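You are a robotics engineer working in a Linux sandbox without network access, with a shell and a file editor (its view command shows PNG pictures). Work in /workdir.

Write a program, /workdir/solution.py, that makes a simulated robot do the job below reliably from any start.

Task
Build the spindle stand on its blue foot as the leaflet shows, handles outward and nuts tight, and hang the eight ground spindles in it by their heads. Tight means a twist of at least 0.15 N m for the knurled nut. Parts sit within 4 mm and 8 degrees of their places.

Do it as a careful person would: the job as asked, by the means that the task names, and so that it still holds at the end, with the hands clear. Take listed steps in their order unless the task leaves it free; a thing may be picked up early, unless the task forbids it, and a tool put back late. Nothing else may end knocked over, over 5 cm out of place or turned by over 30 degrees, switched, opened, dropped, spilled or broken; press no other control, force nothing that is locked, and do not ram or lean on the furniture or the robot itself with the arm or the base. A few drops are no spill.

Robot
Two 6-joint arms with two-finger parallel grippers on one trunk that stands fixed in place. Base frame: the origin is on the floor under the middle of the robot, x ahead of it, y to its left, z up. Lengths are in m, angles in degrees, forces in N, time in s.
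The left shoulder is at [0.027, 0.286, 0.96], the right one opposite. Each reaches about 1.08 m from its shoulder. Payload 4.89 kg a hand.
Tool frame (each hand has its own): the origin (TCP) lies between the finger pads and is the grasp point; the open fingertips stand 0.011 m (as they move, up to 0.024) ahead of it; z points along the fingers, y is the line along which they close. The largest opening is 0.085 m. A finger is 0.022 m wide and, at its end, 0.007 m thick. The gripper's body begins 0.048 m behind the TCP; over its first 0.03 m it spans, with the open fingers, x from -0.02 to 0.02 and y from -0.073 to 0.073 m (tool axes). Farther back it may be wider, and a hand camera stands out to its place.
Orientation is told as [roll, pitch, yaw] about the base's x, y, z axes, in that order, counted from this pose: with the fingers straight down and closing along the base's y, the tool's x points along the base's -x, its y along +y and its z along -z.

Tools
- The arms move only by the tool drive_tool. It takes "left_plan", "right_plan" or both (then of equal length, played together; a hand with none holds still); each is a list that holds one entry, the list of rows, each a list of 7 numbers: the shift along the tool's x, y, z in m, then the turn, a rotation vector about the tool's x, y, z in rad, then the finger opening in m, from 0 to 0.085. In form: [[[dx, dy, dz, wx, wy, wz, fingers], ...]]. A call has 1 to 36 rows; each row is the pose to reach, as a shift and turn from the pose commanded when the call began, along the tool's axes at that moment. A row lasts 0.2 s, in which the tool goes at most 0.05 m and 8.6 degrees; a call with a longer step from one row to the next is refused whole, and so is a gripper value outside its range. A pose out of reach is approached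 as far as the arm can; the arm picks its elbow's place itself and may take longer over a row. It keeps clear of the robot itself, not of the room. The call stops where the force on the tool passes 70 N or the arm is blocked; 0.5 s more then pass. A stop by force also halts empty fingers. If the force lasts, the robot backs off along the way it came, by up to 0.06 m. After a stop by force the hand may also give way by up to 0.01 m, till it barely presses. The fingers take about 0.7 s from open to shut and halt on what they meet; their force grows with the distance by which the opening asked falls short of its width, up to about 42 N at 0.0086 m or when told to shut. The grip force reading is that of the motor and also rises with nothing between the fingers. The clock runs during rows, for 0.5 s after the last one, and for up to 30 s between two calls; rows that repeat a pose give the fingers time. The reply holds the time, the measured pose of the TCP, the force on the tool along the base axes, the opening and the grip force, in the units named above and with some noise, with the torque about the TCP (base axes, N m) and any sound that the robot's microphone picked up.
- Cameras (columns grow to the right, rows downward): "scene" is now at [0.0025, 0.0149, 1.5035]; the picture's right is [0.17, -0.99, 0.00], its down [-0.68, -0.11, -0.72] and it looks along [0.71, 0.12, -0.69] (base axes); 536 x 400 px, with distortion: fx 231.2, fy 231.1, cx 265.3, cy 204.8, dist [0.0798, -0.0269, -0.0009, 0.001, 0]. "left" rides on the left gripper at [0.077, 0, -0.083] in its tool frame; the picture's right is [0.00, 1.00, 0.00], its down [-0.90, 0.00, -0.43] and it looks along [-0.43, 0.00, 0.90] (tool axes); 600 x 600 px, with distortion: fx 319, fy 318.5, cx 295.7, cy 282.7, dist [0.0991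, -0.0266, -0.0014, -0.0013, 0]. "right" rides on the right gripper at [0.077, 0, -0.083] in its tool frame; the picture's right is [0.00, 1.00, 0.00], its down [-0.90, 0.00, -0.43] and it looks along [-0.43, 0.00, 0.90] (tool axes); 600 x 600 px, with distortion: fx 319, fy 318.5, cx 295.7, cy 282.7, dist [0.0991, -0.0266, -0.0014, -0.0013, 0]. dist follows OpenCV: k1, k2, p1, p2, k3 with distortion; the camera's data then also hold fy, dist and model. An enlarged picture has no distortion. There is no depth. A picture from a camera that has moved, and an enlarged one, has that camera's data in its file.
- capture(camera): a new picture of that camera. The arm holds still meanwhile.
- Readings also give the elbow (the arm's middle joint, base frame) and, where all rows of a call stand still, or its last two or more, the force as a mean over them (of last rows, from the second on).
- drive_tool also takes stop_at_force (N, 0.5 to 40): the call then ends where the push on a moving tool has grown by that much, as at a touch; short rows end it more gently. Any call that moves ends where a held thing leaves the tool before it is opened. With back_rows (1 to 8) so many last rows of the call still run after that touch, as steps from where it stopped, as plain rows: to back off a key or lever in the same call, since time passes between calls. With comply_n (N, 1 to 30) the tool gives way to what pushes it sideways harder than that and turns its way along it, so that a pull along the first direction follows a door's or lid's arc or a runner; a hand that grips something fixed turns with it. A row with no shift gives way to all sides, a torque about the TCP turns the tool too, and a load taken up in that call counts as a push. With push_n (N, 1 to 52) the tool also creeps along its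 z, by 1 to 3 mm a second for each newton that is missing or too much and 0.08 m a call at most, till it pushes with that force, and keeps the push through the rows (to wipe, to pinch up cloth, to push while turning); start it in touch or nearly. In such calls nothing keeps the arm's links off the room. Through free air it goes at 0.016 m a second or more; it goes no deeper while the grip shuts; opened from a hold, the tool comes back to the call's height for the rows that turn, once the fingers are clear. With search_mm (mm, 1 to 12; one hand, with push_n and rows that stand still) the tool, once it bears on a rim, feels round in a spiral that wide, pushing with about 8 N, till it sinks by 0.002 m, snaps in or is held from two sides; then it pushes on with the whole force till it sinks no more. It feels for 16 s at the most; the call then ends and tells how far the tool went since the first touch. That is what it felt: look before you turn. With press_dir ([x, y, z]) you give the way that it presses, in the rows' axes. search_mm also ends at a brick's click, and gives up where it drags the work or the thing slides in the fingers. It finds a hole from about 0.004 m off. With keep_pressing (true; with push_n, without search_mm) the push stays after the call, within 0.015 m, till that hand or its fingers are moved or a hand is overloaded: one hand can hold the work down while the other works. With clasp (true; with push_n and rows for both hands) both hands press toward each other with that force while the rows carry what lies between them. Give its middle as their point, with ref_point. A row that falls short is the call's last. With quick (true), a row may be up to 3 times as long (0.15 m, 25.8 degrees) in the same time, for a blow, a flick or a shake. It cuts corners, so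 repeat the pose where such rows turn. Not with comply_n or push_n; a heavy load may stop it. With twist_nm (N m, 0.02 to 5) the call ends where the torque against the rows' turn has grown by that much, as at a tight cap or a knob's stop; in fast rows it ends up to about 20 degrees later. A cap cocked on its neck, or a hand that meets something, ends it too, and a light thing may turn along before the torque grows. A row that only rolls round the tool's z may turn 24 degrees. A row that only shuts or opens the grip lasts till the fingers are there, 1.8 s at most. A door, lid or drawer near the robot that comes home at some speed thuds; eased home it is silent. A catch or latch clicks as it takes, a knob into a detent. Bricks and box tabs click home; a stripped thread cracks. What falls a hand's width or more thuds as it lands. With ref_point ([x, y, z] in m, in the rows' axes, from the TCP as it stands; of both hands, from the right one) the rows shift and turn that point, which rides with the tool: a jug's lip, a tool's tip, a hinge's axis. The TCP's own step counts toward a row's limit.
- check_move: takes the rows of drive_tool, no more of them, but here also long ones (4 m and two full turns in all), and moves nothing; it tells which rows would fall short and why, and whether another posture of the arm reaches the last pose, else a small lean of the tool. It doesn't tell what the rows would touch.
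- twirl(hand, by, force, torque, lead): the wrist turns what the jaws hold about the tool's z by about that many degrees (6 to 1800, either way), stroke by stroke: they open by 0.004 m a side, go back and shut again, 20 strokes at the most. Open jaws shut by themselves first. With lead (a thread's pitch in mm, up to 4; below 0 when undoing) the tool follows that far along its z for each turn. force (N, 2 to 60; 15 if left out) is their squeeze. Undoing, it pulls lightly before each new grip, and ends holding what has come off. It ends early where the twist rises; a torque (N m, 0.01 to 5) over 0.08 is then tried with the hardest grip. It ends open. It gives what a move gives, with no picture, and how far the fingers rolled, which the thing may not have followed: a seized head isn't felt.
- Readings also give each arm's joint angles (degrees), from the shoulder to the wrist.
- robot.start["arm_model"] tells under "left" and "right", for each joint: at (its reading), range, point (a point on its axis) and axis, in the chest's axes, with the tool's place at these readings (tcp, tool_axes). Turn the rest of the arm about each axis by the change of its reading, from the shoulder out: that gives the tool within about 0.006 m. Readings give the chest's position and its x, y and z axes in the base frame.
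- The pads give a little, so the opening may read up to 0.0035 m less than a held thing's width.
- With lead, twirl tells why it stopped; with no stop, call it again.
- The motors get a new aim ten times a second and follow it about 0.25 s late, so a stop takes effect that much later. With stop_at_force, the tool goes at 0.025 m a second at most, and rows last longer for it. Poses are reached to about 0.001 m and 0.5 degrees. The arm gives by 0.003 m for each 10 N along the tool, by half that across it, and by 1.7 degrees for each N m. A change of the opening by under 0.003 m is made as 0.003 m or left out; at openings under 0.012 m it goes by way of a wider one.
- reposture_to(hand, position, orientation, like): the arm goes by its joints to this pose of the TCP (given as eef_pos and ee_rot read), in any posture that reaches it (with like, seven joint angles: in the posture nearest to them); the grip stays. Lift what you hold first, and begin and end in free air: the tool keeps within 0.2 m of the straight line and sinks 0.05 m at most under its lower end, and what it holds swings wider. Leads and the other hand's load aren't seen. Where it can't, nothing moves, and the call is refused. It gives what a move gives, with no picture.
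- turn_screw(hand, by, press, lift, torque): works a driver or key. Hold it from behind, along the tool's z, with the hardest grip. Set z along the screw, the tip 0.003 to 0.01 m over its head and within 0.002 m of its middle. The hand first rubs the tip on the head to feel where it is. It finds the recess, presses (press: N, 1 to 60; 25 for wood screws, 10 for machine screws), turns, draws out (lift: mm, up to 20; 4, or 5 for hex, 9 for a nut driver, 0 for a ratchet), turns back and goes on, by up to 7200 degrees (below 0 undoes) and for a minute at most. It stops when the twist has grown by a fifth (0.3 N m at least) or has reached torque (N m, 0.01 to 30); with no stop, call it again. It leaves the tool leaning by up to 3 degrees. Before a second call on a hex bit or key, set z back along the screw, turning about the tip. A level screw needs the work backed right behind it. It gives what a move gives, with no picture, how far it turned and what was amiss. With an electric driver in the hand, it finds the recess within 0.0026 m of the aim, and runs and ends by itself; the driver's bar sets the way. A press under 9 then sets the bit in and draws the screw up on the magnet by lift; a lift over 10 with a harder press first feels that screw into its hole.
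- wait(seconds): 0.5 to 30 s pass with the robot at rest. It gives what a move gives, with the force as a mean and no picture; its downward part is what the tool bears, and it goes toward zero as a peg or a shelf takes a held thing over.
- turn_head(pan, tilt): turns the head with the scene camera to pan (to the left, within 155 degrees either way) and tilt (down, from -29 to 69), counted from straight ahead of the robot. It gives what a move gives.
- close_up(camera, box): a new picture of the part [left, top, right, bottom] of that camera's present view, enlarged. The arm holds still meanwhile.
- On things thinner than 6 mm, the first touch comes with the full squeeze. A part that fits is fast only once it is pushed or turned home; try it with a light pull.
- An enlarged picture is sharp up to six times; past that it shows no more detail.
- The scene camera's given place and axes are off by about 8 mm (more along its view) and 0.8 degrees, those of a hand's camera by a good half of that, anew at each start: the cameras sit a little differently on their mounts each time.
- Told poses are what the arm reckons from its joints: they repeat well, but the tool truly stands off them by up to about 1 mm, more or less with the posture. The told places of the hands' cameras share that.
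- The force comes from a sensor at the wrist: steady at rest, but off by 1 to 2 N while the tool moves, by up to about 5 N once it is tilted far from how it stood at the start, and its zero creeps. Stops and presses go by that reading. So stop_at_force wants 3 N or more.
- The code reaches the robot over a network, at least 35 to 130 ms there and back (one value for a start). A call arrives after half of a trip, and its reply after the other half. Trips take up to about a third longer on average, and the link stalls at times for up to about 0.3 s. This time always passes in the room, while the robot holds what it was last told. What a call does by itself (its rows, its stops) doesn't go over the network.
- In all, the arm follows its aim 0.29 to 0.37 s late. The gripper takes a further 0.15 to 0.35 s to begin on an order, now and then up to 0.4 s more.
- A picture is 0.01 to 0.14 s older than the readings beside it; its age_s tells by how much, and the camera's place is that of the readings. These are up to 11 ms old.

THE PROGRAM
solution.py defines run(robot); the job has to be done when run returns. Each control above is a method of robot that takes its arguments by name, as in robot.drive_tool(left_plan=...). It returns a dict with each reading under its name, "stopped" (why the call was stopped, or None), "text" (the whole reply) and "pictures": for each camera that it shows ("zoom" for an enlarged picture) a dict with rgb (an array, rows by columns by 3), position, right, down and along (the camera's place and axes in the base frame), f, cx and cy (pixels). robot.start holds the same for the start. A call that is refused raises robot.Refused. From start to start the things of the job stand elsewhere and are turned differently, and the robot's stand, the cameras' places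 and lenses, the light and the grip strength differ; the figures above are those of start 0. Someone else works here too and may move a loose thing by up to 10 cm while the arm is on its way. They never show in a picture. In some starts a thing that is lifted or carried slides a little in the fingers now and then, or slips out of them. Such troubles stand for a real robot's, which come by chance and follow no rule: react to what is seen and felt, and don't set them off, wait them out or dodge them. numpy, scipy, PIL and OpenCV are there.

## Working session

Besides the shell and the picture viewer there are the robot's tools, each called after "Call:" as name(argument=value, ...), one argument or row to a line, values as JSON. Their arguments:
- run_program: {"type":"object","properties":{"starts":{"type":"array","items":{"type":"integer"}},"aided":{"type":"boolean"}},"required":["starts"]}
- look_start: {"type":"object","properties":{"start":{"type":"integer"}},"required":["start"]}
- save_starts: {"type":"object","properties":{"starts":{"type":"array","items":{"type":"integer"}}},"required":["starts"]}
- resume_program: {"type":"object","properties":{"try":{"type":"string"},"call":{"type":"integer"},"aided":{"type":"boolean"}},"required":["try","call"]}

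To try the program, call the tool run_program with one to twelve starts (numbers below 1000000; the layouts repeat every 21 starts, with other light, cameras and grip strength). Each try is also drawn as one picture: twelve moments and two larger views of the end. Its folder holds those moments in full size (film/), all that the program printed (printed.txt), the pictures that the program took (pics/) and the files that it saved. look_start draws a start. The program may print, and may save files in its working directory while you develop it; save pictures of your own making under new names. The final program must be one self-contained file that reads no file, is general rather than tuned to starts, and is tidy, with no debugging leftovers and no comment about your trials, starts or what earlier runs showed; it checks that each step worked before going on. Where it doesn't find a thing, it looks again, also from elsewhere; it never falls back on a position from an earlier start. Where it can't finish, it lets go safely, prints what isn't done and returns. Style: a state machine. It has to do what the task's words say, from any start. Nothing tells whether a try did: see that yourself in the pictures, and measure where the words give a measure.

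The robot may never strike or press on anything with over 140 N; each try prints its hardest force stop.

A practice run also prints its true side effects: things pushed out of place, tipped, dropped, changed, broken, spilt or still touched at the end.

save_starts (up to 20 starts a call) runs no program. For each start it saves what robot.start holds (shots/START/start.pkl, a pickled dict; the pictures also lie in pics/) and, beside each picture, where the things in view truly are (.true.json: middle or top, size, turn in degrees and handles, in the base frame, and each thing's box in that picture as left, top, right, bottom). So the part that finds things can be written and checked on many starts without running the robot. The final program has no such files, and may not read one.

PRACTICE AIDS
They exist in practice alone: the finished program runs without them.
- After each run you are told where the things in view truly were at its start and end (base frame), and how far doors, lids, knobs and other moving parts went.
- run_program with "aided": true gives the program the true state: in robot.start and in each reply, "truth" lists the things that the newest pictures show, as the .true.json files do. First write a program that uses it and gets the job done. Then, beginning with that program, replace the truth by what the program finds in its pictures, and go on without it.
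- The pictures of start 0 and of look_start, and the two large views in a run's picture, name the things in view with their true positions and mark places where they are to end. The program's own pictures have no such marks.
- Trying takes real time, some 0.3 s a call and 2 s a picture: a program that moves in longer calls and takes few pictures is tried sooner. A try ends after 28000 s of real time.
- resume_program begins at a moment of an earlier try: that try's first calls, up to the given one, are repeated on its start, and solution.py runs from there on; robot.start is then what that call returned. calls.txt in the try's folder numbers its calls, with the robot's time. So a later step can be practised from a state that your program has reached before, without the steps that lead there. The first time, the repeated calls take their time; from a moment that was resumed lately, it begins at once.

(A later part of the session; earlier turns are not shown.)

```bash
cd /workdir && sed -n 1,520p final.py
```

```text
"""Builds the spindle stand on its blue foot and hangs the eight spindles in it.

A state machine (class Job) takes the leaflet's steps in order: foot, legs, plate,
handles, nuts, spindles.  Parts are found by colour and shape, and then measured by
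fitting their edges in the pictures of the hand cameras, which calibrate themselves
on the foot first.  Lengths are in m, angles in degrees, unless said otherwise.
"""
from copy import copy
from enum import Enum, auto
from itertools import islice, product

import cv2
import numpy as np
from scipy.ndimage import gaussian_filter1d
from scipy.spatial.distance import cdist
from scipy.spatial.transform import Rotation

# ---------------------------------------------------------------- geometry

X, Y, Z = np.eye(3)
FINGERS_DOWN = np.diag([-1.0, 1.0, -1.0])


def unit(v):
    v = np.asarray(v, float)
    return v / (np.linalg.norm(v, axis=-1, keepdims=True) + 1e-12)


def norm(v):
    return float(np.linalg.norm(v))


def rotation(vector):
    """The matrix of a rotation vector (rad)."""
    return cv2.Rodrigues(np.asarray(vector, float))[0]


def rotation_vector(matrix):
    return Rotation.from_matrix(matrix).as_rotvec()


def about(axis, angle):
    return rotation(unit(axis) * np.radians(angle))


def swing(a, b):
    """The rotation vector that takes direction a to direction b by the shortest way."""
    cross = np.cross(unit(a), unit(b))
    return unit(cross) * np.arctan2(norm(cross), unit(a) @ unit(b))


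def angle_between(a, b):
    return np.degrees(norm(swing(a, b)))


def heading(v):
    return np.degrees(np.arctan2(v[1], v[0]))


def wrap(angle, period=360.0):
    return (angle + period / 2) % period - period / 2


def level(v):
    return np.array([v[0], v[1], 0.0])


def at_height(p, z):
    return np.array([p[0], p[1], z])


def first_missing(places, filled):
    return next(place for place in places if place not in filled)


def tool_axes(head=0.0, lean=0.0, roll=0.0):
    """Fingers down, leant forward by `lean`, turned to `head`, rolled about themselves."""
    return about(Z, head) @ about(Y, -lean) @ FINGERS_DOWN @ about(Z, roll)


class Pose:
    """A place and axes."""

    def __init__(self, p, R=None):
        self.p = np.array(p, float)
        self.R = np.eye(3) if R is None else np.array(R, float)

    def __call__(self, points):
        return np.asarray(points, float) @ self.R.T + self.p

    def __matmul__(self, other):
        return Pose(self(other.p), self.R @ other.R)

    def inverse(self):
        return Pose(-self.R.T @ self.p, self.R.T)

    def shifted(self, shift):
        return Pose(self.p + shift, self.R)

    def turned(self, vector, centre=None):
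        centre = self.p if centre is None else centre
        turn = rotation(vector)
        return Pose(centre + turn @ (self.p - centre), turn @ self.R)

    @property
    def yaw(self):
        return heading(self.R[:, 0])

    @property
    def tilt(self):
        return angle_between(self.R[:, 2], Z)


def turn_between(a, b):
    """The angle by which two poses differ."""
    return np.degrees(np.arccos(np.clip(((a.R * b.R).sum() - 1) / 2, -1, 1)))


class Setback(Exception):
    """A step did not work; the state machine looks again and retries."""


# ---------------------------------------------------------------- pictures


class View:
    """A picture with its camera's geometry; `mount` corrects its told pose and `gains` its colours."""

    def __init__(self, picture, mount=np.zeros(6), gains=1.0, tool=None, width=None):
        self.image = (picture["rgb"] * gains).astype(np.float32)
        axes = np.column_stack([picture[name] for name in ("right", "down", "along")])
        self.told = Pose(picture["position"], Rotation.from_matrix(axes).as_matrix())
        self.f, self.fy = picture["f"], picture.get("fy", picture["f"])
        self.cx, self.cy = picture["cx"], picture["cy"]
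        self.dist = np.array(picture.get("dist", np.zeros(5)), float)
        self.tool, self.width = tool, width
        self.correct(mount)
        self.clear = np.ones(self.image.shape[:2], np.uint8)
        for piece in gripper_pieces(width) if tool else []:
            self.hide(tool(piece))

    def correct(self, mount, shift=0.0):
        self.pose = (self.told @ Pose(mount[:3], rotation(mount[3:]))).shifted(shift)

    def project(self, points):
        d = (np.asarray(points) - self.pose.p) @ self.pose.R
        depth = np.maximum(d[..., 2], 1e-3)
        x, y = d[..., 0] / depth, d[..., 1] / depth
        k1, k2, p1, p2, k3 = self.dist
        r = np.minimum(x * x + y * y, 2.0)
        gain = 1 + r * (k1 + r * (k2 + r * k3))
        return np.stack([self.cx + self.f * (x * gain + 2 * p1 * x * y + p2 * (r + 2 * x * x)),
                         self.cy + self.fy * (y * gain + p1 * (r + 2 * y * y) + 2 * p2 * x * y)], -1)

    def ray(self, pixel):
        matrix = np.array([[self.f, 0, self.cx], [0, self.fy, self.cy], [0, 0, 1]])
        flat = cv2.undistortPointsIter(np.array(pixel, float).reshape(-1, 1, 2), matrix, self.dist,
                                       None, None, (3, 30, 1e-9)).reshape(-1, 2)
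        return (np.c_[flat, np.ones(len(flat))] @ self.pose.R.T).reshape(np.shape(pixel)[:-1] + (3,))

    def at_height(self, pixel, z):
        ray = self.ray(pixel)
        return self.pose.p + ray * (z - self.pose.p[2]) / ray[..., 2:]

    def pixels_per_metre(self, point):
        return self.f / max((point - self.pose.p) @ self.pose.R[:, 2], 0.03)

    def covered(self, points):
        """The part of the picture that the convex body with these corners covers."""
        pixels = np.clip(self.project(points), -2e4, 2e4).astype(np.int32)
        return cv2.fillConvexPoly(np.zeros_like(self.clear), cv2.convexHull(pixels), 1) > 0

    def hide(self, points):
        self.clear = self.clear * ~self.covered(points)

    def shows(self, pixels):
        return sample(self.clear, pixels, cv2.INTER_NEAREST) > 0

    def smooth(self, sigma):
        return cv2.GaussianBlur(self.image, (0, 0), max(float(sigma), 0.6))


def gripper_pieces(width):
    """Corner points of convex pieces that enclose the gripper, in the tool's frame."""
    lead, half = fingertip_lead(width), width / 2

    def slab(outline, depth):
        return np.array([[x, y, z] for y, z in outline for x in (-depth, depth)])

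    pieces = [slab([(y, z) for y in (-0.043, 0.043) for z in (-0.06, -0.085)], 0.033)]
    for side in (np.array([1, 1, 1]), np.array([1, -1, 1])):
        pad = [(half - 0.0003, lead + 0.001), (half + 0.009, lead + 0.001),
               (half - 0.0003, lead - 0.039), (half + 0.012, lead - 0.039)]
        back = [(half + 0.004, lead - 0.025), (half + 0.016, lead - 0.025), (half + 0.004, lead - 0.05),
                (half + 0.033, lead - 0.046), (half + 0.031, lead - 0.058)]
        link = [(half + 0.001, lead - 0.039), (half + 0.014, lead - 0.037), (0.005, -0.07), (0.02, -0.08)]
        knuckle = [(half + 0.03, lead - 0.044), (half + 0.01, lead - 0.05), (0.069, -0.07), (0.03, -0.085)]
        pieces += [slab(outline, depth) * side for outline, depth in
                   ((pad, 0.012), (back, 0.012), (link, 0.021), (knuckle, 0.012))]
    return pieces


def sample(image, pixels, how=cv2.INTER_LINEAR):
    """The image's values at an array of pixels; 0 outside."""
    flat = np.reshape(pixels, (-1, 2)).astype(np.float32)
    padded = np.vstack([flat, np.zeros((-len(flat) % 1024, 2), np.float32)]).reshape(-1, 1024, 2)
    values = cv2.remap(image, padded, None, how, borderMode=cv2.BORDER_CONSTANT)
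    return values.reshape((-1,) + image.shape[2:])[:len(flat)].reshape(np.shape(pixels)[:-1] + image.shape[2:])


# ---------------------------------------------------------------- fitting edges


class Edges:
    """Points on a part's edges, each with the edge's direction and a direction across it.

    `sign` is 1 where the picture grows brighter in the across direction, 0 where any change counts.
    """

    def __init__(self, points, along, across, sign=0):
        self.points = np.reshape(points, (-1, 3))
        self.along = np.broadcast_to(along, self.points.shape)
        self.across = np.broadcast_to(across, self.points.shape)
        self.sign = np.broadcast_to(sign, len(self.points))

    def __getitem__(self, keep):
        return Edges(self.points[keep], self.along[keep], self.across[keep], self.sign[keep])

    def placed(self, pose):
        return Edges(pose(self.points), self.along @ pose.R.T, self.across @ pose.R.T, self.sign)


def joined(parts):
    return Edges(*(np.concatenate([getattr(part, name) for part in parts])
                   for name in ("points", "along", "across", "sign")))


def segment(a, b, across, count, sign=0):
    a, b = np.array(a, float), np.array(b, float)
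    share = (np.arange(count)[:, None] + 1.0) / (count + 1)
    return Edges(a + (b - a) * share, unit(b - a), unit(across), sign)


def rectangle(centre, half_x, half_y, count, sign=0):
    sides = [(X * half_x, Y * half_y), (-X * half_x, Y * half_y), (Y * half_y, X * half_x), (-Y * half_y, X * half_x)]
    return joined([segment(centre + out - run, centre + out + run, out, count, sign) for out, run in sides])


def circle(centre, radius, count, sign=0):
    angles = np.arange(count) * 2 * np.pi / count
    out = np.c_[np.cos(angles), np.sin(angles), np.zeros(count)]
    return Edges(centre + radius * out, np.cross(Z, out), out, sign)


def rod_outline(eye, radius, low, high, count, centre=(0, 0, 0)):
    """The two sides of a cylinder along z, as seen from `eye`."""
    towards = level(eye - centre)
    forward = min(radius / max(norm(towards), 1e-6), 0.9)
    sides = [forward * unit(towards) + side * np.sqrt(1 - forward ** 2) * np.cross(Z, unit(towards))
             for side in (-1, 1)]
    return joined([segment(centre + radius * out + low * Z, centre + radius * out + high * Z, out, count)
                   for out in sides])


def bar_outline(eye, half, low, high, count):
    """The two outer edges of a square bar along z, as seen from `eye`."""
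    corners = half * np.array([[1, 1, 0], [1, -1, 0], [-1, 1, 0], [-1, -1, 0]])
    aside = np.cross(Z, unit(level(eye)))
    bearing = unit(corners - level(eye)) @ aside
    return joined([segment(corners[k] + low * Z, corners[k] + high * Z, out, count)
                   for k, out in ((bearing.argmax(), aside), (bearing.argmin(), -aside))])


def contrast(before, after, sign, brightness):
    """The change of colour across edges, as a share of the brightness there."""
    change = (after - before) / (brightness + 12.0)
    return np.where(sign == 0, np.sqrt((change ** 2).mean(-1)), change.mean(-1) * sign)


class Trace:
    """The edges that a picture shows within `reach` of the places where a model expects them."""

    def __init__(self, view, edges, reach, choices):
        self.view = view
        self.pixels = view.project(edges.points)
        along = unit(view.project(edges.points + 1e-4 * edges.along) - self.pixels)
        self.normal = along[:, ::-1] * [-1, 1]
        outward = view.project(edges.points + 1e-4 * edges.across) - self.pixels
        self.normal *= np.where((outward * self.normal).sum(1) < 0, -1, 1)[:, None]
        self.scale = view.pixels_per_metre(edges.points.mean(0))
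        span = max(reach * self.scale, 1.5)
        step = max(0.5, span / 14)
        offsets = step * np.arange(-np.ceil(span / step) - 5, np.ceil(span / step) + 6)
        across = self.pixels[:, None] + self.normal[:, None] * offsets[:, None]
        image = view.smooth(0.6 * step)
        profile = np.mean([sample(image, across + k * max(1, step) * along[:, None]) for k in range(-2, 3)], 0)
        profile = gaussian_filter1d(profile, 1.0, axis=1)
        strength = contrast(profile[:, 2:-6], profile[:, 6:-2], edges.sign[:, None], profile.mean((1, 2), keepdims=True))
        left, middle, right = strength[:, :-2], strength[:, 1:-1], strength[:, 2:]
        peak = (middle >= left) & (middle > right) & (middle > 0.03) & view.shows(across[:, 5:-5])
        peak &= middle > 0.25 * (middle * peak).max(1, keepdims=True)
        fine = offsets[5:-5] + step * 0.5 * (left - right) / np.minimum(left - 2 * middle + right, -1e-9)
        best = np.argsort(-middle * peak, axis=1)[:, :choices]
        self.found = np.where(np.take_along_axis(peak, best, 1), np.take_along_axis(fine, best, 1), np.inf)
        self.visible = view.shows(across[:, [3, len(offsets) // 2, -4]]).sum(1) >= 2

    def misses(self, points):
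        """For each model point, the distance (m) to the nearest edge found for it; inf for none."""
        moved = ((self.view.project(points) - self.pixels) * self.normal).sum(1)
        gaps = moved[:, None] - self.found
        return gaps[np.arange(len(gaps)), np.abs(gaps).argmin(1)] / self.scale


def robust_solve(misses, x, spread):
    """Least squares that shrugs off outliers; `spread` is how far each unknown may be from 0."""
    x, free = x.copy(), np.nonzero(spread)[0]
    for _ in range(5):
        r = misses(x)
        use = np.isfinite(r)
        if use.sum() < 6:
            break
        r = r[use]
        nudges = np.eye(len(x))[free] * spread * 1e-4
        J = np.clip(np.column_stack([(misses(x + nudge)[use] - r) / 1e-4 for nudge in nudges]), -1, 1)
        sigma = max(1.5 * np.median(np.abs(r)), 5e-5)
        weight = 1 / (1 + (r / (2 * sigma)) ** 2) ** 2 / (3 * sigma) ** 2
        curvature = J.T @ (J * weight[:, None]) + np.eye(len(free))
        x[free] -= spread[free] * np.linalg.solve(curvature, J.T @ (weight * r) + x[free] / spread[free])
    return x


def leeway(x=0.0, y=0.0, z=0.0, roll=0.0, pitch=0.0, yaw=0.0):
    """How far a pose may be off, along and about its own axes."""
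    return np.r_[x, y, z, np.radians([roll, pitch, yaw])]


def displaced(pose, x):
    return pose @ Pose(x[:3], rotation(x[3:6]))


def seen_from(view, shape, pose):
    return shape(pose.inverse()(view.pose.p))


def agreement(views, shape, pose, within=0.0005):
    """The share of a shape's visible edge points that the pictures bear out."""
    hits = total = count = 0
    for view in views:
        edges = seen_from(view, shape, pose).placed(pose)
        trace = Trace(view, edges, 2 * within, 3)
        near = np.abs(trace.misses(edges.points)) < max(within, 0.7 / trace.scale)
        hits, total, count = hits + (near & trace.visible).sum(), total + trace.visible.sum(), count + len(near)
    return hits / max(total, 0.3 * count)


def refine(views, shape, pose, spread, reaches=(0.002, 0.0012, 0.0008)):
    """Fit a shape's edges to the pictures, starting from a pose that is off by about `spread`."""
    x = np.zeros(6)
    for stage, reach in enumerate(reaches):
        now = displaced(pose, x)
        models = [seen_from(view, shape, now) for view in views]
        traces = [Trace(view, model.placed(now), reach, 3 if stage else 1) for view, model in zip(views, models)]
        x = robust_solve(lambda x: np.concatenate([trace.misses(displaced(pose, x)(model.points))
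                                                   for trace, model in zip(traces, models)]), x, spread)
    return displaced(pose, x)


def scan(views, shape, pose, reach, turn=0.0, depth=0.0, step=0.0015, axes=(X, Y, Z)):
    """The best place for a shape on a grid: shifted along two of its axes, turned about the third
    and moved by up to `depth` along the first view's line of sight."""
    def grid(limit, pitch):
        return np.arange(-round(limit / pitch), round(limit / pitch) + 1) * pitch

    first, second, third = (pose.R @ axis for axis in axes)
    runs = [grid(limit, step) for limit in np.broadcast_to(reach, 2)]
    shifts = (runs[0][:, None, None] * first + runs[1][None, :, None] * second).reshape(-1, 3)
    models = [seen_from(view, shape, pose) for view in views]
    images = [view.smooth(0.45 * step * view.pixels_per_metre(pose.p)) for view in views]
    arm = max(np.linalg.norm(np.cross(models[0].points, axes[2]), axis=1).max(), step)
    best = (-1.0, pose)
    for angle, nearer in product(grid(np.radians(turn), step / arm), grid(depth, 3 * step)):
        trial, score = pose.turned(third * angle).shifted(nearer * unit(views[0].pose.p - pose.p)), 0.0
        for view, model, image in zip(views, models, images):
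            edges = model.placed(trial)
            places = edges.points + shifts[:, None]
            before, after = (view.project(places + k * 0.7 * step * edges.across) for k in (-1, 1))
            a, b = sample(image, before), sample(image, after)
            strength = np.clip(contrast(a, b, edges.sign, (a + b).mean(-1, keepdims=True) / 2), 0, 0.35)
            score = score + np.where(view.shows(before) & view.shows(after), strength, 0.04).mean(1)
        if score.max() > best[0]:
            best = (score.max(), trial.shifted(shifts[score.argmax()]))
    return best[1]


# ---------------------------------------------------------------- fitting outlines


def all_directions(count):
    """Directions spread evenly over the sphere, from straight up to straight down."""
    height = 1 - (2 * np.arange(count) + 1) / count
    turn = np.arange(count) * np.pi * (3 - np.sqrt(5))
    return np.c_[np.sqrt(1 - height ** 2)[:, None] * np.c_[np.cos(turn), np.sin(turn)], height]


def touching_planes(view, patch):
    """The planes through the camera that touch a patch of its picture all round, each as a normal and an offset."""
    rays = unit(view.ray(cv2.convexHull(np.argwhere(patch)[:, ::-1].astype(np.float32))[:, 0]))
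    sight = unit(rays.mean(0))
    flat = rays / (rays @ sight)[:, None] - sight
    first = unit(np.cross(sight, view.pose.R[:, 0]))
    outward = np.array([about(sight, angle) @ first for angle in range(0, 360, 12)])
    normals = unit(outward - (flat @ outward.T).max(0)[:, None] * sight)
    return np.c_[normals, normals @ view.pose.p]


def fit_between(planes, reaches, tolerance):
    """For each attitude of a body, given as its reach along each plane's normal: its best place and the misfit."""
    normals, aims = planes[:, :3], planes[:, 3] - reaches
    weights = np.ones_like(aims)
    for _ in range(6):
        middles = np.linalg.solve(np.einsum("kn,ni,nj->kij", weights, normals, normals, optimize=True),
                                  ((weights * aims) @ normals)[..., None])[..., 0]
        misses = middles @ normals.T - aims
        weights = 1 / (1 + (misses / tolerance) ** 2)
    return middles, np.minimum(np.abs(misses), 2.5 * tolerance).mean(1)


def fit_patches(views, patches, corners):
    """The pose, z not downward, at which a body with these corners fills a patch in each picture; or None."""
    outlines = [touching_planes(view, patch) for view, patch in zip(views, patches) if patch is not None]
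    if len(outlines) < 2:
        return None
    planes = np.vstack(outlines)
    ups = Rotation.from_rotvec([swing(Z, up) for up in all_directions(400)[:200]]).as_matrix()
    trials = (ups[:, None] @ np.array([about(Z, yaw) for yaw in range(0, 360, 8)])).reshape(-1, 3, 3)
    chance = np.random.default_rng(0)
    for spread in (5, 3, 2, 1, 0.5, 0.3):
        reaches = np.max([trials @ corner @ planes[:, :3].T for corner in corners], axis=0)
        middles, misfits = fit_between(planes, reaches, 0.0006 * max(spread, 1.5))
        best = Pose(middles[misfits.argmin()], trials[misfits.argmin()])
        nudges = Rotation.from_rotvec(np.radians(spread) * chance.normal(size=(60, 3))).as_matrix()
        trials = (nudges[:, None] @ trials[np.argsort(misfits)[:8]]).reshape(-1, 3, 3)
    return best


# ---------------------------------------------------------------- colours and maps


def tints(rgb):
    """Red and blue against green (logarithms), and the brightness."""
    rgb = rgb.astype(np.float32) + 4
    return np.log(rgb[..., 0] / rgb[..., 1]), np.log(rgb[..., 2] / rgb[..., 1]), rgb.mean(-1)


def is_blue(rgb):
    red, blue, _ = tints(rgb)
    return (red < -0.25) & (blue > 0.15)


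def is_green(rgb):
    red, blue, _ = tints(rgb)
    return (red < -0.3) & (blue < -0.1)


def is_yellow(rgb):
    red, blue, _ = tints(rgb)
    return (blue < -0.5) & (blue + 1.2 * red < -0.36) & (red > -0.12)


def is_brass(rgb):
    red, blue, _ = tints(rgb)
    return (blue < -0.75) & (blue + 0.8 * red < -0.55)


def is_wood(rgb):
    red, blue, _ = tints(rgb)
    return (red > 0.11) & (red - blue > 0.45) & ~is_yellow(rgb)


def patch_of(view, test, bridge=1, near=None):
    """The largest patch of a colour in a picture, or that nearest to a place; gaps of `bridge` pixels don't part it."""
    mask = cv2.morphologyEx((test(view.smooth(1)) & (view.clear > 0)).astype(np.uint8), cv2.MORPH_OPEN, np.ones((3, 3)))
    _, labels, stats, middles = cv2.connectedComponentsWithStats(cv2.dilate(mask, np.ones((bridge, bridge))))
    large = [k for k in range(1, len(stats)) if (mask[labels == k] > 0).sum() > 500]
    best = min(large, key=lambda k: -stats[k, 4] if near is None else norm(middles[k] - view.project(near)), default=None)
    return None if best is None else (labels == best) & (mask > 0)


class Plan:
    """A square piece of a level plane, seen from above; rows run along x and columns along y."""

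    def __init__(self, centre, half, cell):
        self.cell = cell
        run = np.arange(-round(half / cell), round(half / cell) + 1) * cell
        self.points = centre + run[:, None, None] * X + run[None, :, None] * Y

    def colours(self, view):
        """The colour of each cell in a picture, and whether the picture shows that cell."""
        pixels = view.project(self.points)
        middle = self.points[len(self.points) // 2, len(self.points) // 2]
        image = view.smooth(0.3 * self.cell * view.pixels_per_metre(middle))
        ahead = (self.points - view.pose.p) @ view.pose.R[:, 2] > 0.03
        return sample(image, pixels), view.shows(pixels) & ahead

    def votes(self, views, test):
        """From 1 where the pictures show the colour to -1 where they do not; 0 where none shows."""
        total = shown = 0.0
        for view in views:
            colours, seen = self.colours(view)
            total, shown = total + seen * (2.0 * test(colours) - 1), shown + seen
        return (total / np.maximum(shown, 1)).astype(np.float32)

    def stencil(self, boxes, yaw, margin=0.0):
        """A mask of boxes (x, y, half length, half width), turned by yaw, on this plan's grid."""
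        radius = max(np.hypot(abs(x) + a + margin, abs(y) + b + margin) for x, y, a, b in boxes)
        local = Plan(np.zeros(3), radius, self.cell).points @ about(Z, yaw)
        return np.any([(np.abs(local[..., 0] - x) <= a + margin) & (np.abs(local[..., 1] - y) <= b + margin)
                       for x, y, a, b in boxes], axis=0).astype(np.float32)

    def match(self, votes, boxes, yaws, rim):
```

```bash
cd /workdir && sed -n 520,1060p final.py
```

```text
    def match(self, votes, boxes, yaws, rim):
        """The pose at which the boxes hold the colour and a rim round them does not, and its score."""
        best = (-np.inf, None)
        for yaw in yaws:
            outer, inner = self.stencil(boxes, yaw, rim), self.stencil(boxes, yaw)
            inner = np.pad(inner, (len(outer) - len(inner)) // 2)
            kernel = 0.6 * inner / inner.sum() - 0.4 * (outer - inner) / (outer - inner).sum()
            score = cv2.filter2D(votes, -1, kernel, borderType=cv2.BORDER_CONSTANT)
            cell = np.unravel_index(score.argmax(), score.shape)
            if score[cell] > best[0]:
                best = (float(score[cell]), Pose(self.points[cell], about(Z, yaw)))
        return best[1], best[0]

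# ---------------------------------------------------------------- arms

ROW_SHIFT, ROW_TURN, MOST_ROWS, RESTING_ROWS = 0.045, 8.0, 36, 2
FULL_OPEN = 0.085
USUAL_BENCH = 0.74
MOVING_JOINTS = [0, 1, 3, 4, 5, 6]
JOINT_MARGINS, WRIST_BEND = np.radians([5, 5, 14, 3, 5, 6]), np.radians([22, 138])
CAMERA, WRIST, LINK_RADIUS = np.array([0.077, 0.0, -0.083]), np.array([0.0, 0.0, -0.242]), 0.055
NO_LOAD = np.zeros((0, 3))


def fingertip_lead(width):
    """How far the fingertips stand ahead of the TCP at this opening."""
    return float(np.interp(width, [0, 0.02, 0.04, 0.06, 0.085], [0.024, 0.0237, 0.0218, 0.0182, 0.011]))


def hand_balls(width):
    """Centres (tool frame) and radii of points and balls that outline the hand and its camera."""
    half, lead = width / 2, fingertip_lead(width)
    pad = [(half + out, lead - back) for out, backs in ((0, (0, 0.004, 0.008, 0.014, 0.02)), (0.0035, [0]), (0.007, [0]),
                                                        (0.01, [0.003]), (0.013, (0.006, 0.01, 0.014, 0.019, 0.025, 0.038)))
           for back in backs]
    lever = [(half + 0.031, lead - 0.046), ((half + 0.098) / 2, (lead - 0.124) / 2), (0.068, -0.078)]
    link = [(half + 0.008, lead - 0.04), (0.024, -0.048), (0.04, -0.07)]
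    points = [(x, side * y, z) for side in (-1, 1)
              for outline, run in ((pad, np.linspace(-0.011, 0.011, 7)), (lever, (-0.012, 0, 0.012)), (link, (-0.02, 0.02)))
              for y, z in outline for x in run]
    points += [(x, y, z) for x, z in ((0.064, -0.088), (0.085, -0.08), (0.097, -0.108), (-0.057, -0.08), (-0.057, -0.125))
               for y in np.linspace(-0.028, 0.028, 7)]
    body = [(0, 0, z) for z in np.arange(-0.115, -0.27, -0.025)]
    return np.array(points + body), np.array([0.0] * len(points) + [0.042] * len(body))


def thinned(poses, step):
    """As few of a dense run of poses as the limits of a row allow, without the first."""
    rows = poses[:1]
    for pose, following in zip(poses[1:], poses[2:]):
        if norm(following.p - rows[-1].p) > step or turn_between(following, rows[-1]) > ROW_TURN:
            rows.append(pose)
    return rows[1:] + poses[-1:]


def told_pose(readings, side):
    turn = Rotation.from_euler("xyz", readings[f"{side}_ee_rot"], degrees=True).as_matrix()
    return Pose(readings[f"{side}_eef_pos"], turn @ FINGERS_DOWN)


class Link:
    """The calls to the robot; keeps the newest of every reading."""

    def __init__(self, robot):
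        self.robot = robot
        self.readings = dict(robot.start)

    def call(self, name, **arguments):
        try:
            reply = getattr(self.robot, name)(**arguments)
        except self.robot.Refused as refusal:
            raise Setback(f"{name} was refused: {refusal}")
        self.readings.update(reply)
        return reply


class Arm:
    """One arm: its kinematics, its moves and its camera."""

    def __init__(self, link, side):
        self.link, self.side = link, side
        model = link.robot.start["arm_model"][side]
        chest = np.array(link.robot.start["chest position"])
        self.q0 = np.radians(model["at"])[MOVING_JOINTS]
        self.limits = np.radians(model["range"])[MOVING_JOINTS]
        self.easy = self.limits + np.outer(JOINT_MARGINS, [1, -1])
        self.easy[4] = WRIST_BEND
        self.points = np.array(model["point"])[MOVING_JOINTS] + chest
        self.axes = unit(np.array(model["axis"])[MOVING_JOINTS])
        self.tool0 = Pose(np.array(model["tcp"]) + chest,
                          Rotation.from_matrix(np.array(model["tool_axes"]).T).as_matrix())
        self.base = level(self.points[0])
        self.opening, self.load = FULL_OPEN, NO_LOAD
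        self.mount = np.zeros(6)
        self.gains = np.ones(3)
        self.top = USUAL_BENCH
        self.failed_grasps, self.last_grasp = [], None

    def reading(self, name):
        return np.array(self.link.readings[f"{self.side}_{name}"], float)

    @property
    def pose(self):
        return told_pose(self.link.readings, self.side)

    @property
    def joints(self):
        return np.radians(self.reading("joint angles"))[MOVING_JOINTS]

    @property
    def width(self):
        return float(self.reading("width"))

    def forward(self, q):
        """The tool's pose, and a point and the axis of each joint, at joint angles q."""
        frame, points, axes = Pose(np.zeros(3)), [], []
        for point, axis, change in zip(self.points, self.axes, q - self.q0):
            points.append(frame(point))
            axes.append(frame.R @ axis)
            turn = rotation(axis * change)
            frame = frame @ Pose(point - turn @ point, turn)
        return frame @ self.tool0, np.array(points), np.array(axes)

    def solve(self, goal, q):
        """Joint angles for a pose, followed on from q; None if it is out of reach."""
        q = q.copy()
        for _ in range(60):
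            tool, points, axes = self.forward(q)
            error = np.r_[goal.p - tool.p, 0.3 * cv2.Rodrigues(goal.R @ tool.R.T)[0].ravel()]
            if norm(error) < 2e-4:
                return q
            J = np.vstack([np.cross(axes, tool.p - points).T, 0.3 * axes.T])
            step = np.linalg.solve(J.T @ J + 1e-5 * np.eye(6), J.T @ error)
            q += step * min(1.0, 0.35 / np.abs(step).max())
            q[2] = max(q[2], self.limits[2, 0])
        return None

    def strain(self, q):
        """How far joint angles lie outside the range in which the arm moves freely."""
        return max(0.0, (self.easy[:, 0] - q).max(), (q - self.easy[:, 1]).max())

    def posture(self, goal):
        """Joint angles that reach a pose without strain, or None."""
        start = self.tool0.turned(swing(self.tool0.R[:, 2], goal.R[:, 2]))
        q = self.solve(Pose(goal.p, start.R), self.q0)
        q = None if q is None else self.solve(goal, q)
        if q is None:
            return None
        q[5] = wrap(q[5], 2 * np.pi)
        return None if self.strain(q) else q

    def links(self, q):
        """Points along the arm from its elbow to its wrist."""
        tool, points, _ = self.forward(q)
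        ends = [*points[2:5], tool(WRIST)]
        return np.vstack([np.linspace(a, b, count, endpoint=False) for a, b, count in zip(ends, ends[1:], (8, 3, 3))])

    def balls(self, postures):
        """For each posture, the centres of balls that outline the arm, its hand and its load; and their radii."""
        hand, radii = hand_balls(self.opening or self.width)
        centres = np.array([np.vstack([self.forward(q)[0](np.vstack([hand, self.load])), self.links(q)]) for q in postures])
        radii = np.r_[radii, np.full(len(self.load), 0.006)]
        return centres, np.r_[radii, np.full(centres.shape[1] - len(radii), LINK_RADIUS)]

    def reaches(self, *goals):
        return all(self.posture(goal) is not None for goal in goals)

    def failed_at(self, grasp):
        """Whether a grasp much like this one has been tried in vain."""
        return any(norm(grasp.p - old.p) < 0.008 and turn_between(grasp, old) < 14 for old in self.failed_grasps)

    def bearing(self, point):
        return heading(point - self.base)

    def plan(self, poses, origin):
        """Poses as the rows of a call, counted from `origin`."""
        back = origin.inverse()
        rows = [[float(v) for v in (*back(pose.p), *rotation_vector(back.R @ pose.R), self.opening)] for pose in poses]
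        return {f"{self.side}_plan": [rows]}

    def drive(self, poses, origin=None, **options):
        """Play poses in one call; returns why it was stopped, or None."""
        return self.link.call("drive_tool", **self.plan(poses, origin or self.pose), **options)["stopped"]

    def play(self, poses, checked=False, **options):
        """Play any number of poses, if so wished after the robot's own check; returns why they were stopped."""
        origin = self.pose
        while poses:
            turned = [turn_between(origin, pose) > 165 for pose in poses[:MOST_ROWS]]
            count = turned.index(True) if any(turned) else len(turned)
            if checked:
                verdict = self.link.call("check_move", **self.plan(poses[:count], origin))["text"]
                if "fall short" in verdict:
                    raise Setback(verdict)
            stopped = self.drive(poses[:count], origin, **options)
            if stopped:
                return stopped
            origin, poses = poses[count - 1], poses[count:]
        return None

    def fly(self, poses):
        """Play poses through free air and come to rest; a stop is a setback."""
        stopped = self.play(poses + poses[-1:] * RESTING_ROWS, checked=len(poses) > 4)
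        if stopped:
            raise Setback(f"the {self.side} arm was stopped: {stopped}")
        if norm(self.pose.p - poses[-1].p) > 0.012:
            raise Setback(f"the {self.side} arm fell short of its goal")

    def move(self, goal, step=ROW_SHIFT):
        """Go a short, straight way through free air."""
        start = self.pose
        turn = rotation_vector(goal.R @ start.R.T)
        count = int(max(1, np.ceil(norm(goal.p - start.p) / step), np.ceil(np.degrees(norm(turn)) / ROW_TURN)))
        self.fly([start.turned(turn * t).shifted((goal.p - start.p) * t) for t in np.arange(1, count + 1) / count])

    def shift(self, shift, step=0.02, **options):
        """Shift the commanded pose; returns whether the call was stopped."""
        origin = self.pose
        count = int(np.clip(np.ceil(norm(shift) / step), 1, MOST_ROWS - 1))
        poses = [origin.shifted(np.asarray(shift) * k / count) for k in range(1, count + 1)]
        return bool(self.drive(poses + poses[-1:], origin, **options))

    def settle(self, goal, point=(0, 0, 0), within=0.0006, askew=0.6, along=Z, tries=4):
        """Bring a point that rides with the tool to where the goal puts it, closely across `along`."""
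        for _ in range(tries):
            pose = self.pose
            error = goal(point) - pose(point)
            across = error - (error @ along) * along
            if turn_between(goal, pose) > askew or norm(error) > 0.002:
                self.move(goal, step=0.02)
            elif norm(across) > within:
                self.shift(0.7 * across)
            else:
                break

    def in_tool(self, direction):
        return [float(v) for v in self.pose.R.T @ direction]

    def press(self, direction, push, rows=2, **options):
        """Press in place, in a direction of the base frame."""
        self.drive([self.pose] * rows, push_n=push, press_dir=self.in_tool(direction), **options)

    def feel(self, push, radius):
        """Press down and feel round for a hole."""
        self.press(-Z, push, search_mm=1000 * radius)

    def grip(self, opening):
        """Open or shut the fingers in place; returns the width that they come to."""
        self.opening, self.load = opening, NO_LOAD
        self.drive([self.pose])
        return self.width

    def view(self, picture):
        return View(picture, self.mount, self.gains, self.pose, self.width)

    def look(self):
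        return self.view(self.link.call("capture", camera=self.side)["pictures"][self.side])

    def camera(self):
        """The geometry of the camera's present view, without taking a picture."""
        first = self.link.robot.start
        moved = self.pose @ told_pose(first, self.side).inverse()
        picture = dict(first["pictures"][self.side])
        picture.update({name: moved.R @ picture[name] for name in ("right", "down", "along")},
                       position=moved(picture["position"]))
        return self.view(picture)

    def look_at(self, points, margin=12):
        """An enlarged picture that shows these points."""
        camera = self.camera()
        pixels = camera.project(np.reshape(points, (-1, 3)))
        low, high = pixels.min(0) - margin, pixels.max(0) + margin
        size = np.array(camera.image.shape[1::-1])
        side = float(np.clip((high - low).max(), 100, size.min()))
        corner = np.clip((low + high - side) / 2, 0, size - side)
        box = [int(v) for v in (*corner, *(corner + side))]
        return self.view(self.link.call("close_up", camera=self.side, box=box)["pictures"]["zoom"])


def viewpoint(target, distance, axes, slant=12):
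    """The tool's pose from which its camera sees a target, `slant` off the fingers' direction."""
    return Pose(target - axes @ (distance * about(Y, -slant) @ Z + CAMERA), axes)

# ---------------------------------------------------------------- the parts

# The stand's frame lies level with the tops of the foot's sockets, x along the foot.
FOOT_HEIGHT, TRAY_FLOOR, BOARD_HEIGHT, SOCKET_DEPTH = 0.034, 0.004, 0.010, 0.030
FOOT_RELIEF = [(0.0, 0.0, 0.125, 0.08, TRAY_FLOOR), *((x, 0.0, 0.002, 0.08, 0.014) for x in (-0.123, 0.123)),
               *((0.0, y, 0.125, 0.002, 0.014) for y in (-0.078, 0.078))]
CORNERS = np.array([[x, y, 0] for y in (0.05, -0.05) for x in (-0.095, 0.095)])
HOLES = np.array([[x, y, 0] for y in (0.022, -0.022) for x in (-0.054, -0.018, 0.018, 0.054)])
LEG_SIDE, LEG_BAR, LEG_LENGTH = 0.012, 0.130, 0.160
PLATE_THICKNESS, BAR_WIDTH, BAR_HEIGHT = 0.006, 0.018, 0.010
PLATE_TOP = LEG_BAR - SOCKET_DEPTH + PLATE_THICKNESS
HANDLE_TOP, HANDLE_ENDS = PLATE_TOP + BAR_HEIGHT, (1, -1)
STUD_TIP = LEG_LENGTH - SOCKET_DEPTH
SHANK, SPINDLE_LENGTH, SHANK_WIDTH, HEAD_WIDTH = 0.112, 0.140, 0.008, 0.012

# The rack's frame lies on its board, in the middle of the row of legs, x toward the spindles.
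RACK_BOARD = [(0.05, 0.0, 0.155, 0.135)]
BLOCK_HEIGHT = 0.022
RACK_RELIEF = [(0.0, 0.0, 0.015, 0.116, BLOCK_HEIGHT), *((x, 0.0, 0.0045, 0.128, 0.0235) for x in (0.07, 0.154)),
               *((-0.07, y, 0.003, 0.003, 0.012) for y in (0.09, 0.03, -0.03, -0.09))]
LEG_SLOTS = [Pose([0, y, 0]) for y in (0.09, 0.03, -0.03, -0.09)]
SPINDLE_SLOTS = [Pose([0.05, y, 0.022], about(Y, 90)) for y in np.arange(-3.5, 4) * 0.032]

# The frame of the plate's board lies on the bench, under the middle of the two rails.
RAIL_HEIGHT = 0.032
RAILS_RELIEF = [(0.0, -0.075, 0.135, 0.155, BOARD_HEIGHT), *((0.0, y, 0.055, 0.005, RAIL_HEIGHT) for y in (-0.036, 0.036))]

FOOT_BOXES = [(0.0, 0.0, 0.125, 0.08)]
HANDLE_BOXES = [(0.0, 0.0, 0.009, 0.062), (0.0335, 0.0, 0.004, 0.03),
                (0.02, 0.03, 0.012, 0.004), (0.02, -0.03, 0.012, 0.004)]


def socket_shape(eye, centre=np.zeros(3), count=8):
    return joined([rectangle(centre, 0.0062, 0.0062, count, 1), rectangle(centre, 0.012, 0.012, count)])


def leg_place(corner):
    return Pose(CORNERS[corner] - SOCKET_DEPTH * Z)


def spindle_place(hole):
    return Pose(HOLES[hole] + (PLATE_TOP - SHANK) * Z)


def foot_with(legs):
    """A shape of the foot's sockets, with legs in some of them."""
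    def shape(eye):
        return joined([*(socket_shape(eye, corner, 5) for k, corner in enumerate(CORNERS) if k not in legs),
                       *(rectangle(CORNERS[k], 0.012, 0.012, 5) for k in legs),
                       *(leg_shape(leg_place(k).inverse()(eye)).placed(leg_place(k)) for k in legs)])
    return shape


def foot_outline(legs):
    """A shape of the foot's rim and sockets, with legs in some of them."""
    return lambda eye: joined([foot_with(legs)(eye), rectangle(-0.02 * Z, 0.125, 0.08, 12)])


def leg_shape(eye):
    """A leg's upper part; its frame lies at its lower end, z toward the stud."""
    return joined([bar_outline(eye, 0.0058, 0.035, LEG_BAR, 16), rectangle(LEG_BAR * Z, 0.0058, 0.0058, 3),
                   rod_outline(eye, 0.003, LEG_BAR + 0.004, LEG_LENGTH - 0.004, 5)])


def spindle_shape(eye):
    """A spindle's frame lies at its tip, z toward the head."""
    return joined([rod_outline(eye, 0.004, 0.003, SHANK - 0.003, 16),
                   rod_outline(eye, 0.006, SHANK + 0.002, SPINDLE_LENGTH - 0.002, 6),
                   end_outline(eye, 0.003, 0.0, -1), end_outline(eye, 0.0055, SPINDLE_LENGTH, 1)])


def end_outline(eye, radius, z, side):
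    """The arc that bounds a cylinder's upper (side 1) or lower (side -1) end, as seen from `eye`."""
    facing = (eye[2] - z) * side > 0
    middle = heading(eye) + (180 if facing else 0)
    angles = np.radians(middle + np.linspace(-50, 50, 5))
    out = np.c_[np.cos(angles), np.sin(angles), np.zeros(5)]
    sight = unit(z * Z - eye)
    return Edges(z * Z + radius * out, np.cross(Z, out), unit(side * Z - side * sight[2] * sight))


def rack_shape(eye):
    parts = [(leg_shape, slot) for slot in LEG_SLOTS] + [(spindle_shape, slot) for slot in SPINDLE_SLOTS]
    return joined([shape(slot.inverse()(eye)).placed(slot) for shape, slot in parts])


def block_shape(eye):
    """The rack's block, once the legs are out of it."""
    return joined([rectangle(BLOCK_HEIGHT * Z, 0.0145, 0.1147, 8),
                   *(rectangle(slot(BLOCK_HEIGHT * Z), 0.0065, 0.0065, 4, 1) for slot in LEG_SLOTS)])


def hole_shape(eye):
    return circle(np.zeros(3), 0.0045, 24)


def slab_side(eye, middle, run, out, depth):
    """The outline of one side of a slab: its lower edge if that side shows from the eye, else its upper one."""
    middle = middle - (depth - 0.0003 if (eye - middle) @ out > 0 else 0.0003) * Z
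    return segment(middle - run, middle + run, out, 12)


def plate_with(handles, spindles):
    """A shape of the plate with some handles and spindles; its frame lies in the middle of its upper face."""
    def shape(eye):
        parts = [slab_side(eye, 0.064 * out, 0.08 * X, out, PLATE_THICKNESS) for out in (Y, -Y)]
        parts += [slab_side(eye, 0.086 * end * X + BAR_HEIGHT * Z, 0.035 * Y, -end * X, BAR_HEIGHT) if end in handles
                  else slab_side(eye, 0.108 * end * X, 0.05 * Y, end * X, PLATE_THICKNESS) for end in HANDLE_ENDS]
        parts += [circle(hole + (SPINDLE_LENGTH - SHANK) * Z, 0.0015, 6, 1) if k in spindles else circle(hole, 0.0045, 12)
                  for k, hole in enumerate(HOLES)]
        return joined(parts)
    return shape


def plate_shape(eye):
    return joined([*(circle(hole, 0.0045, 12) for hole in HOLES), *(circle(corner, 0.00375, 10) for corner in CORNERS),
                   rectangle(np.zeros(3), 0.108, 0.064, 10)])


def handle_shape(eye):
    """A handle's frame lies in the middle of its bar's upper face, x toward the loop."""
    loop = Pose([0.0335, 0, -0.005], about(X, 90))
    return joined([circle(0.05 * Y, 0.0038, 16), circle(-0.05 * Y, 0.0038, 16),
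                   segment([-0.009, -0.062, 0], [-0.009, 0.062, 0], -X, 14),
                   segment([0.009, -0.062, 0], [0.009, 0.062, 0], X, 14),
                   *(segment([-0.009, y, 0], [0.009, y, 0], y * Y, 4) for y in (-0.062, 0.062)),
                   rod_outline(loop.inverse()(eye), 0.004, -0.02, 0.02, 6).placed(loop)])


def rod_points(length):
    return np.linspace(0, length, 9)[:, None] * Z


def box_corners(half_x, half_y, low, high):
    return np.array(list(product((-half_x, half_x), (-half_y, half_y), (low, high))))


def find_flat(views, test, boxes, centre, half, cell, yaws, rim):
    """The best place for a flat thing of one colour, and a score up to 1."""
    plan = Plan(centre, half, cell)
    return plan.match(plan.votes(views, test), boxes, yaws, rim)


def follow(views, shape, pose, reach, turn, spread):
    """Look for a shape near a pose; returns its fitted pose and how well the pictures bear it out."""
    if reach > 0.003:
        pose = scan(views, shape, pose, reach, turn)
    pose = refine(views, shape, pose, spread)
    return pose, agreement(views, shape, pose)


def best_fit(views, shape, guesses, spread):
    """The best of the fits of a shape that begin at some rough poses, and how well the pictures bear it out."""
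    best = (None, 0.0)
    for guess in guesses:
        if guess is not None and best[1] < 0.8:
            pose = refine(views, shape, guess, spread, (0.0035, 0.002, 0.0012, 0.0008))
            best = max(best, (pose, agreement(views, shape, pose)), key=lambda fit: fit[1])
    return best


def calibrate(views, poses, shape):
    """A camera's mount, from views of one thing that was fitted in each alone; and the misfit left."""
    traces, models = [], []
    for view, pose in zip(views, poses):
        models.append(seen_from(view, shape, pose))
        traces.append(Trace(view, models[-1].placed(pose), 0.0008, 1))
    start = Pose(poses[0].p, about(Z, poses[0].yaw))

    def misses(x):
        for view in views:
            view.correct(x[:6])
        return np.concatenate([trace.misses(displaced(start, x[6:])(model.points))
                               for trace, model in zip(traces, models)])

    spread = np.r_[leeway(0.006, 0.006, 0.008, 0.7, 0.7, 0.7), leeway(0.02, 0.02, 0.02, 0.1, 0.1, 3)]
    x = robust_solve(misses, robust_solve(misses, np.zeros(12), spread), spread)
    left = np.abs(misses(x))
    return x[:6], displaced(start, x[6:]), float(np.percentile(left[np.isfinite(left)], 80))


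# ---------------------------------------------------------------- the workplace

TRAVEL, LOW_TRAVEL, LOADED_SHIFT = 0.25, 0.055, 0.026
FROM_THE_FRONT = ((0, 0, 1.0), (25, 30, 1.15), (25, -30, 1.15))
FROM_LOW_DOWN = ((55, 0, 1.0),)
FROM_ALL_ROUND = ((20, 80, 1.0), (-20, 0, 1.0), (20, 0, 1.0), (20, -80, 1.0))
TABLE_TINTS = (0.02, -0.2)
PARKED = {"left": Pose([0.52, 0.48, 1.1], tool_axes()), "right": Pose([0.48, -0.42, 1.08], tool_axes())}


def distances(points, boxes):
    """How far each point is from the nearest of some boxes, each a pose and half sizes."""
    least = np.full(np.shape(points)[:-1], np.inf)
    for box, half in boxes:
        outside = np.maximum(np.abs(box.inverse()(points)) - half, 0)
        least = np.minimum(least, np.sqrt((outside * outside).sum(-1)))
    return least


def room(poses, width, boxes):
    """For each pose of a hand, its least distance from the boxes."""
    centres, radii = hand_balls(width)
    return (distances(np.array([pose(centres) for pose in poses]), boxes) - radii).min(1)


class Bench:
    """What is known of the workplace, and ways to look at it and to move about in it."""

    def __init__(self, robot):
        self.link = Link(robot)
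        self.left, self.right = Arm(self.link, "left"), Arm(self.link, "right")
        self.stand = self.rack = self.rails = None
        self.standing_legs, self.loose_nuts, self.false_nuts = [], [], []
        self.racked_spindles = list(range(len(SPINDLE_SLOTS)))
        self.legs_in, self.handles_on, self.nuts_on, self.nuts_tight, self.spindles_in = [], [], [], [], []
        self.plate_on = False

    @property
    def top(self):
        return self.left.top

    # -- room

    def tall_things(self):
        leg = (0.007, 0.007, LEG_LENGTH / 2)
        boxes = [(pose @ Pose(Z * LEG_LENGTH / 2), leg) for pose in self.standing_legs]
        if self.rack is not None:
            boxes.append((self.rack @ Pose([0.29, 0.0, 0.1]), (0.05, 0.18, 0.12)))
        if self.stand is not None:
            parts = [(corner - 0.015 * Z, (0.012, 0.012, 0.015)) for corner in CORNERS]
            parts += [(CORNERS[k] + 0.05 * Z, leg) for k in self.legs_in]
            # The room under the plate and the handles counts as taken: a hand could not rise from there.
            parts += [(0.068 * Z, (0.108, 0.064, 0.038))] * self.plate_on
            parts += [([x * end, 0, 0.073], half) for end in self.handles_on
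                      for x, half in ((0.095, (0.009, 0.062, 0.043)), (0.12, (0.013, 0.034, 0.043)))]
            parts += [(CORNERS[k] + 0.124 * Z, (0.011, 0.011, 0.008)) for k in self.nuts_on]
            parts += [(HOLES[k] + 0.064 * Z, (0.006, 0.006, SPINDLE_LENGTH / 2)) for k in self.spindles_in]
            boxes += [(self.stand @ Pose(middle), half) for middle, half in parts]
        return boxes

    def all_things(self, arm):
        """The tall things and the low ones, at the heights at which this arm sees them."""
        def relief(pose, base, blocks):
            frame = Pose(at_height(pose.p, arm.top + base), pose.R)
            return [(frame @ Pose([x, y, 0]), (a, b, height)) for x, y, a, b, height in blocks]

        front = 0.42 if self.rack is None else self.rack.p[0] - 0.2
        boxes = self.tall_things() + [(Pose([front + 0.5, 0, arm.top - 0.1]), (0.5, 2.0, 0.1))]
        if self.stand is not None:
            boxes += relief(self.stand, 0, FOOT_RELIEF)
        if self.rails is not None:
            boxes += relief(self.rails, 0, RAILS_RELIEF)
        if self.rack is not None:
            boxes += relief(self.rack, 0, [(*RACK_BOARD[0], BOARD_HEIGHT)]) + relief(self.rack, BOARD_HEIGHT, RACK_RELIEF)
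            rack = Pose(at_height(self.rack.p, arm.top + BOARD_HEIGHT), self.rack.R)
            boxes += [(rack @ SPINDLE_SLOTS[k] @ Pose(Z * SPINDLE_LENGTH / 2), (0.005, 0.005, SPINDLE_LENGTH / 2))
                      for k in self.racked_spindles]
```

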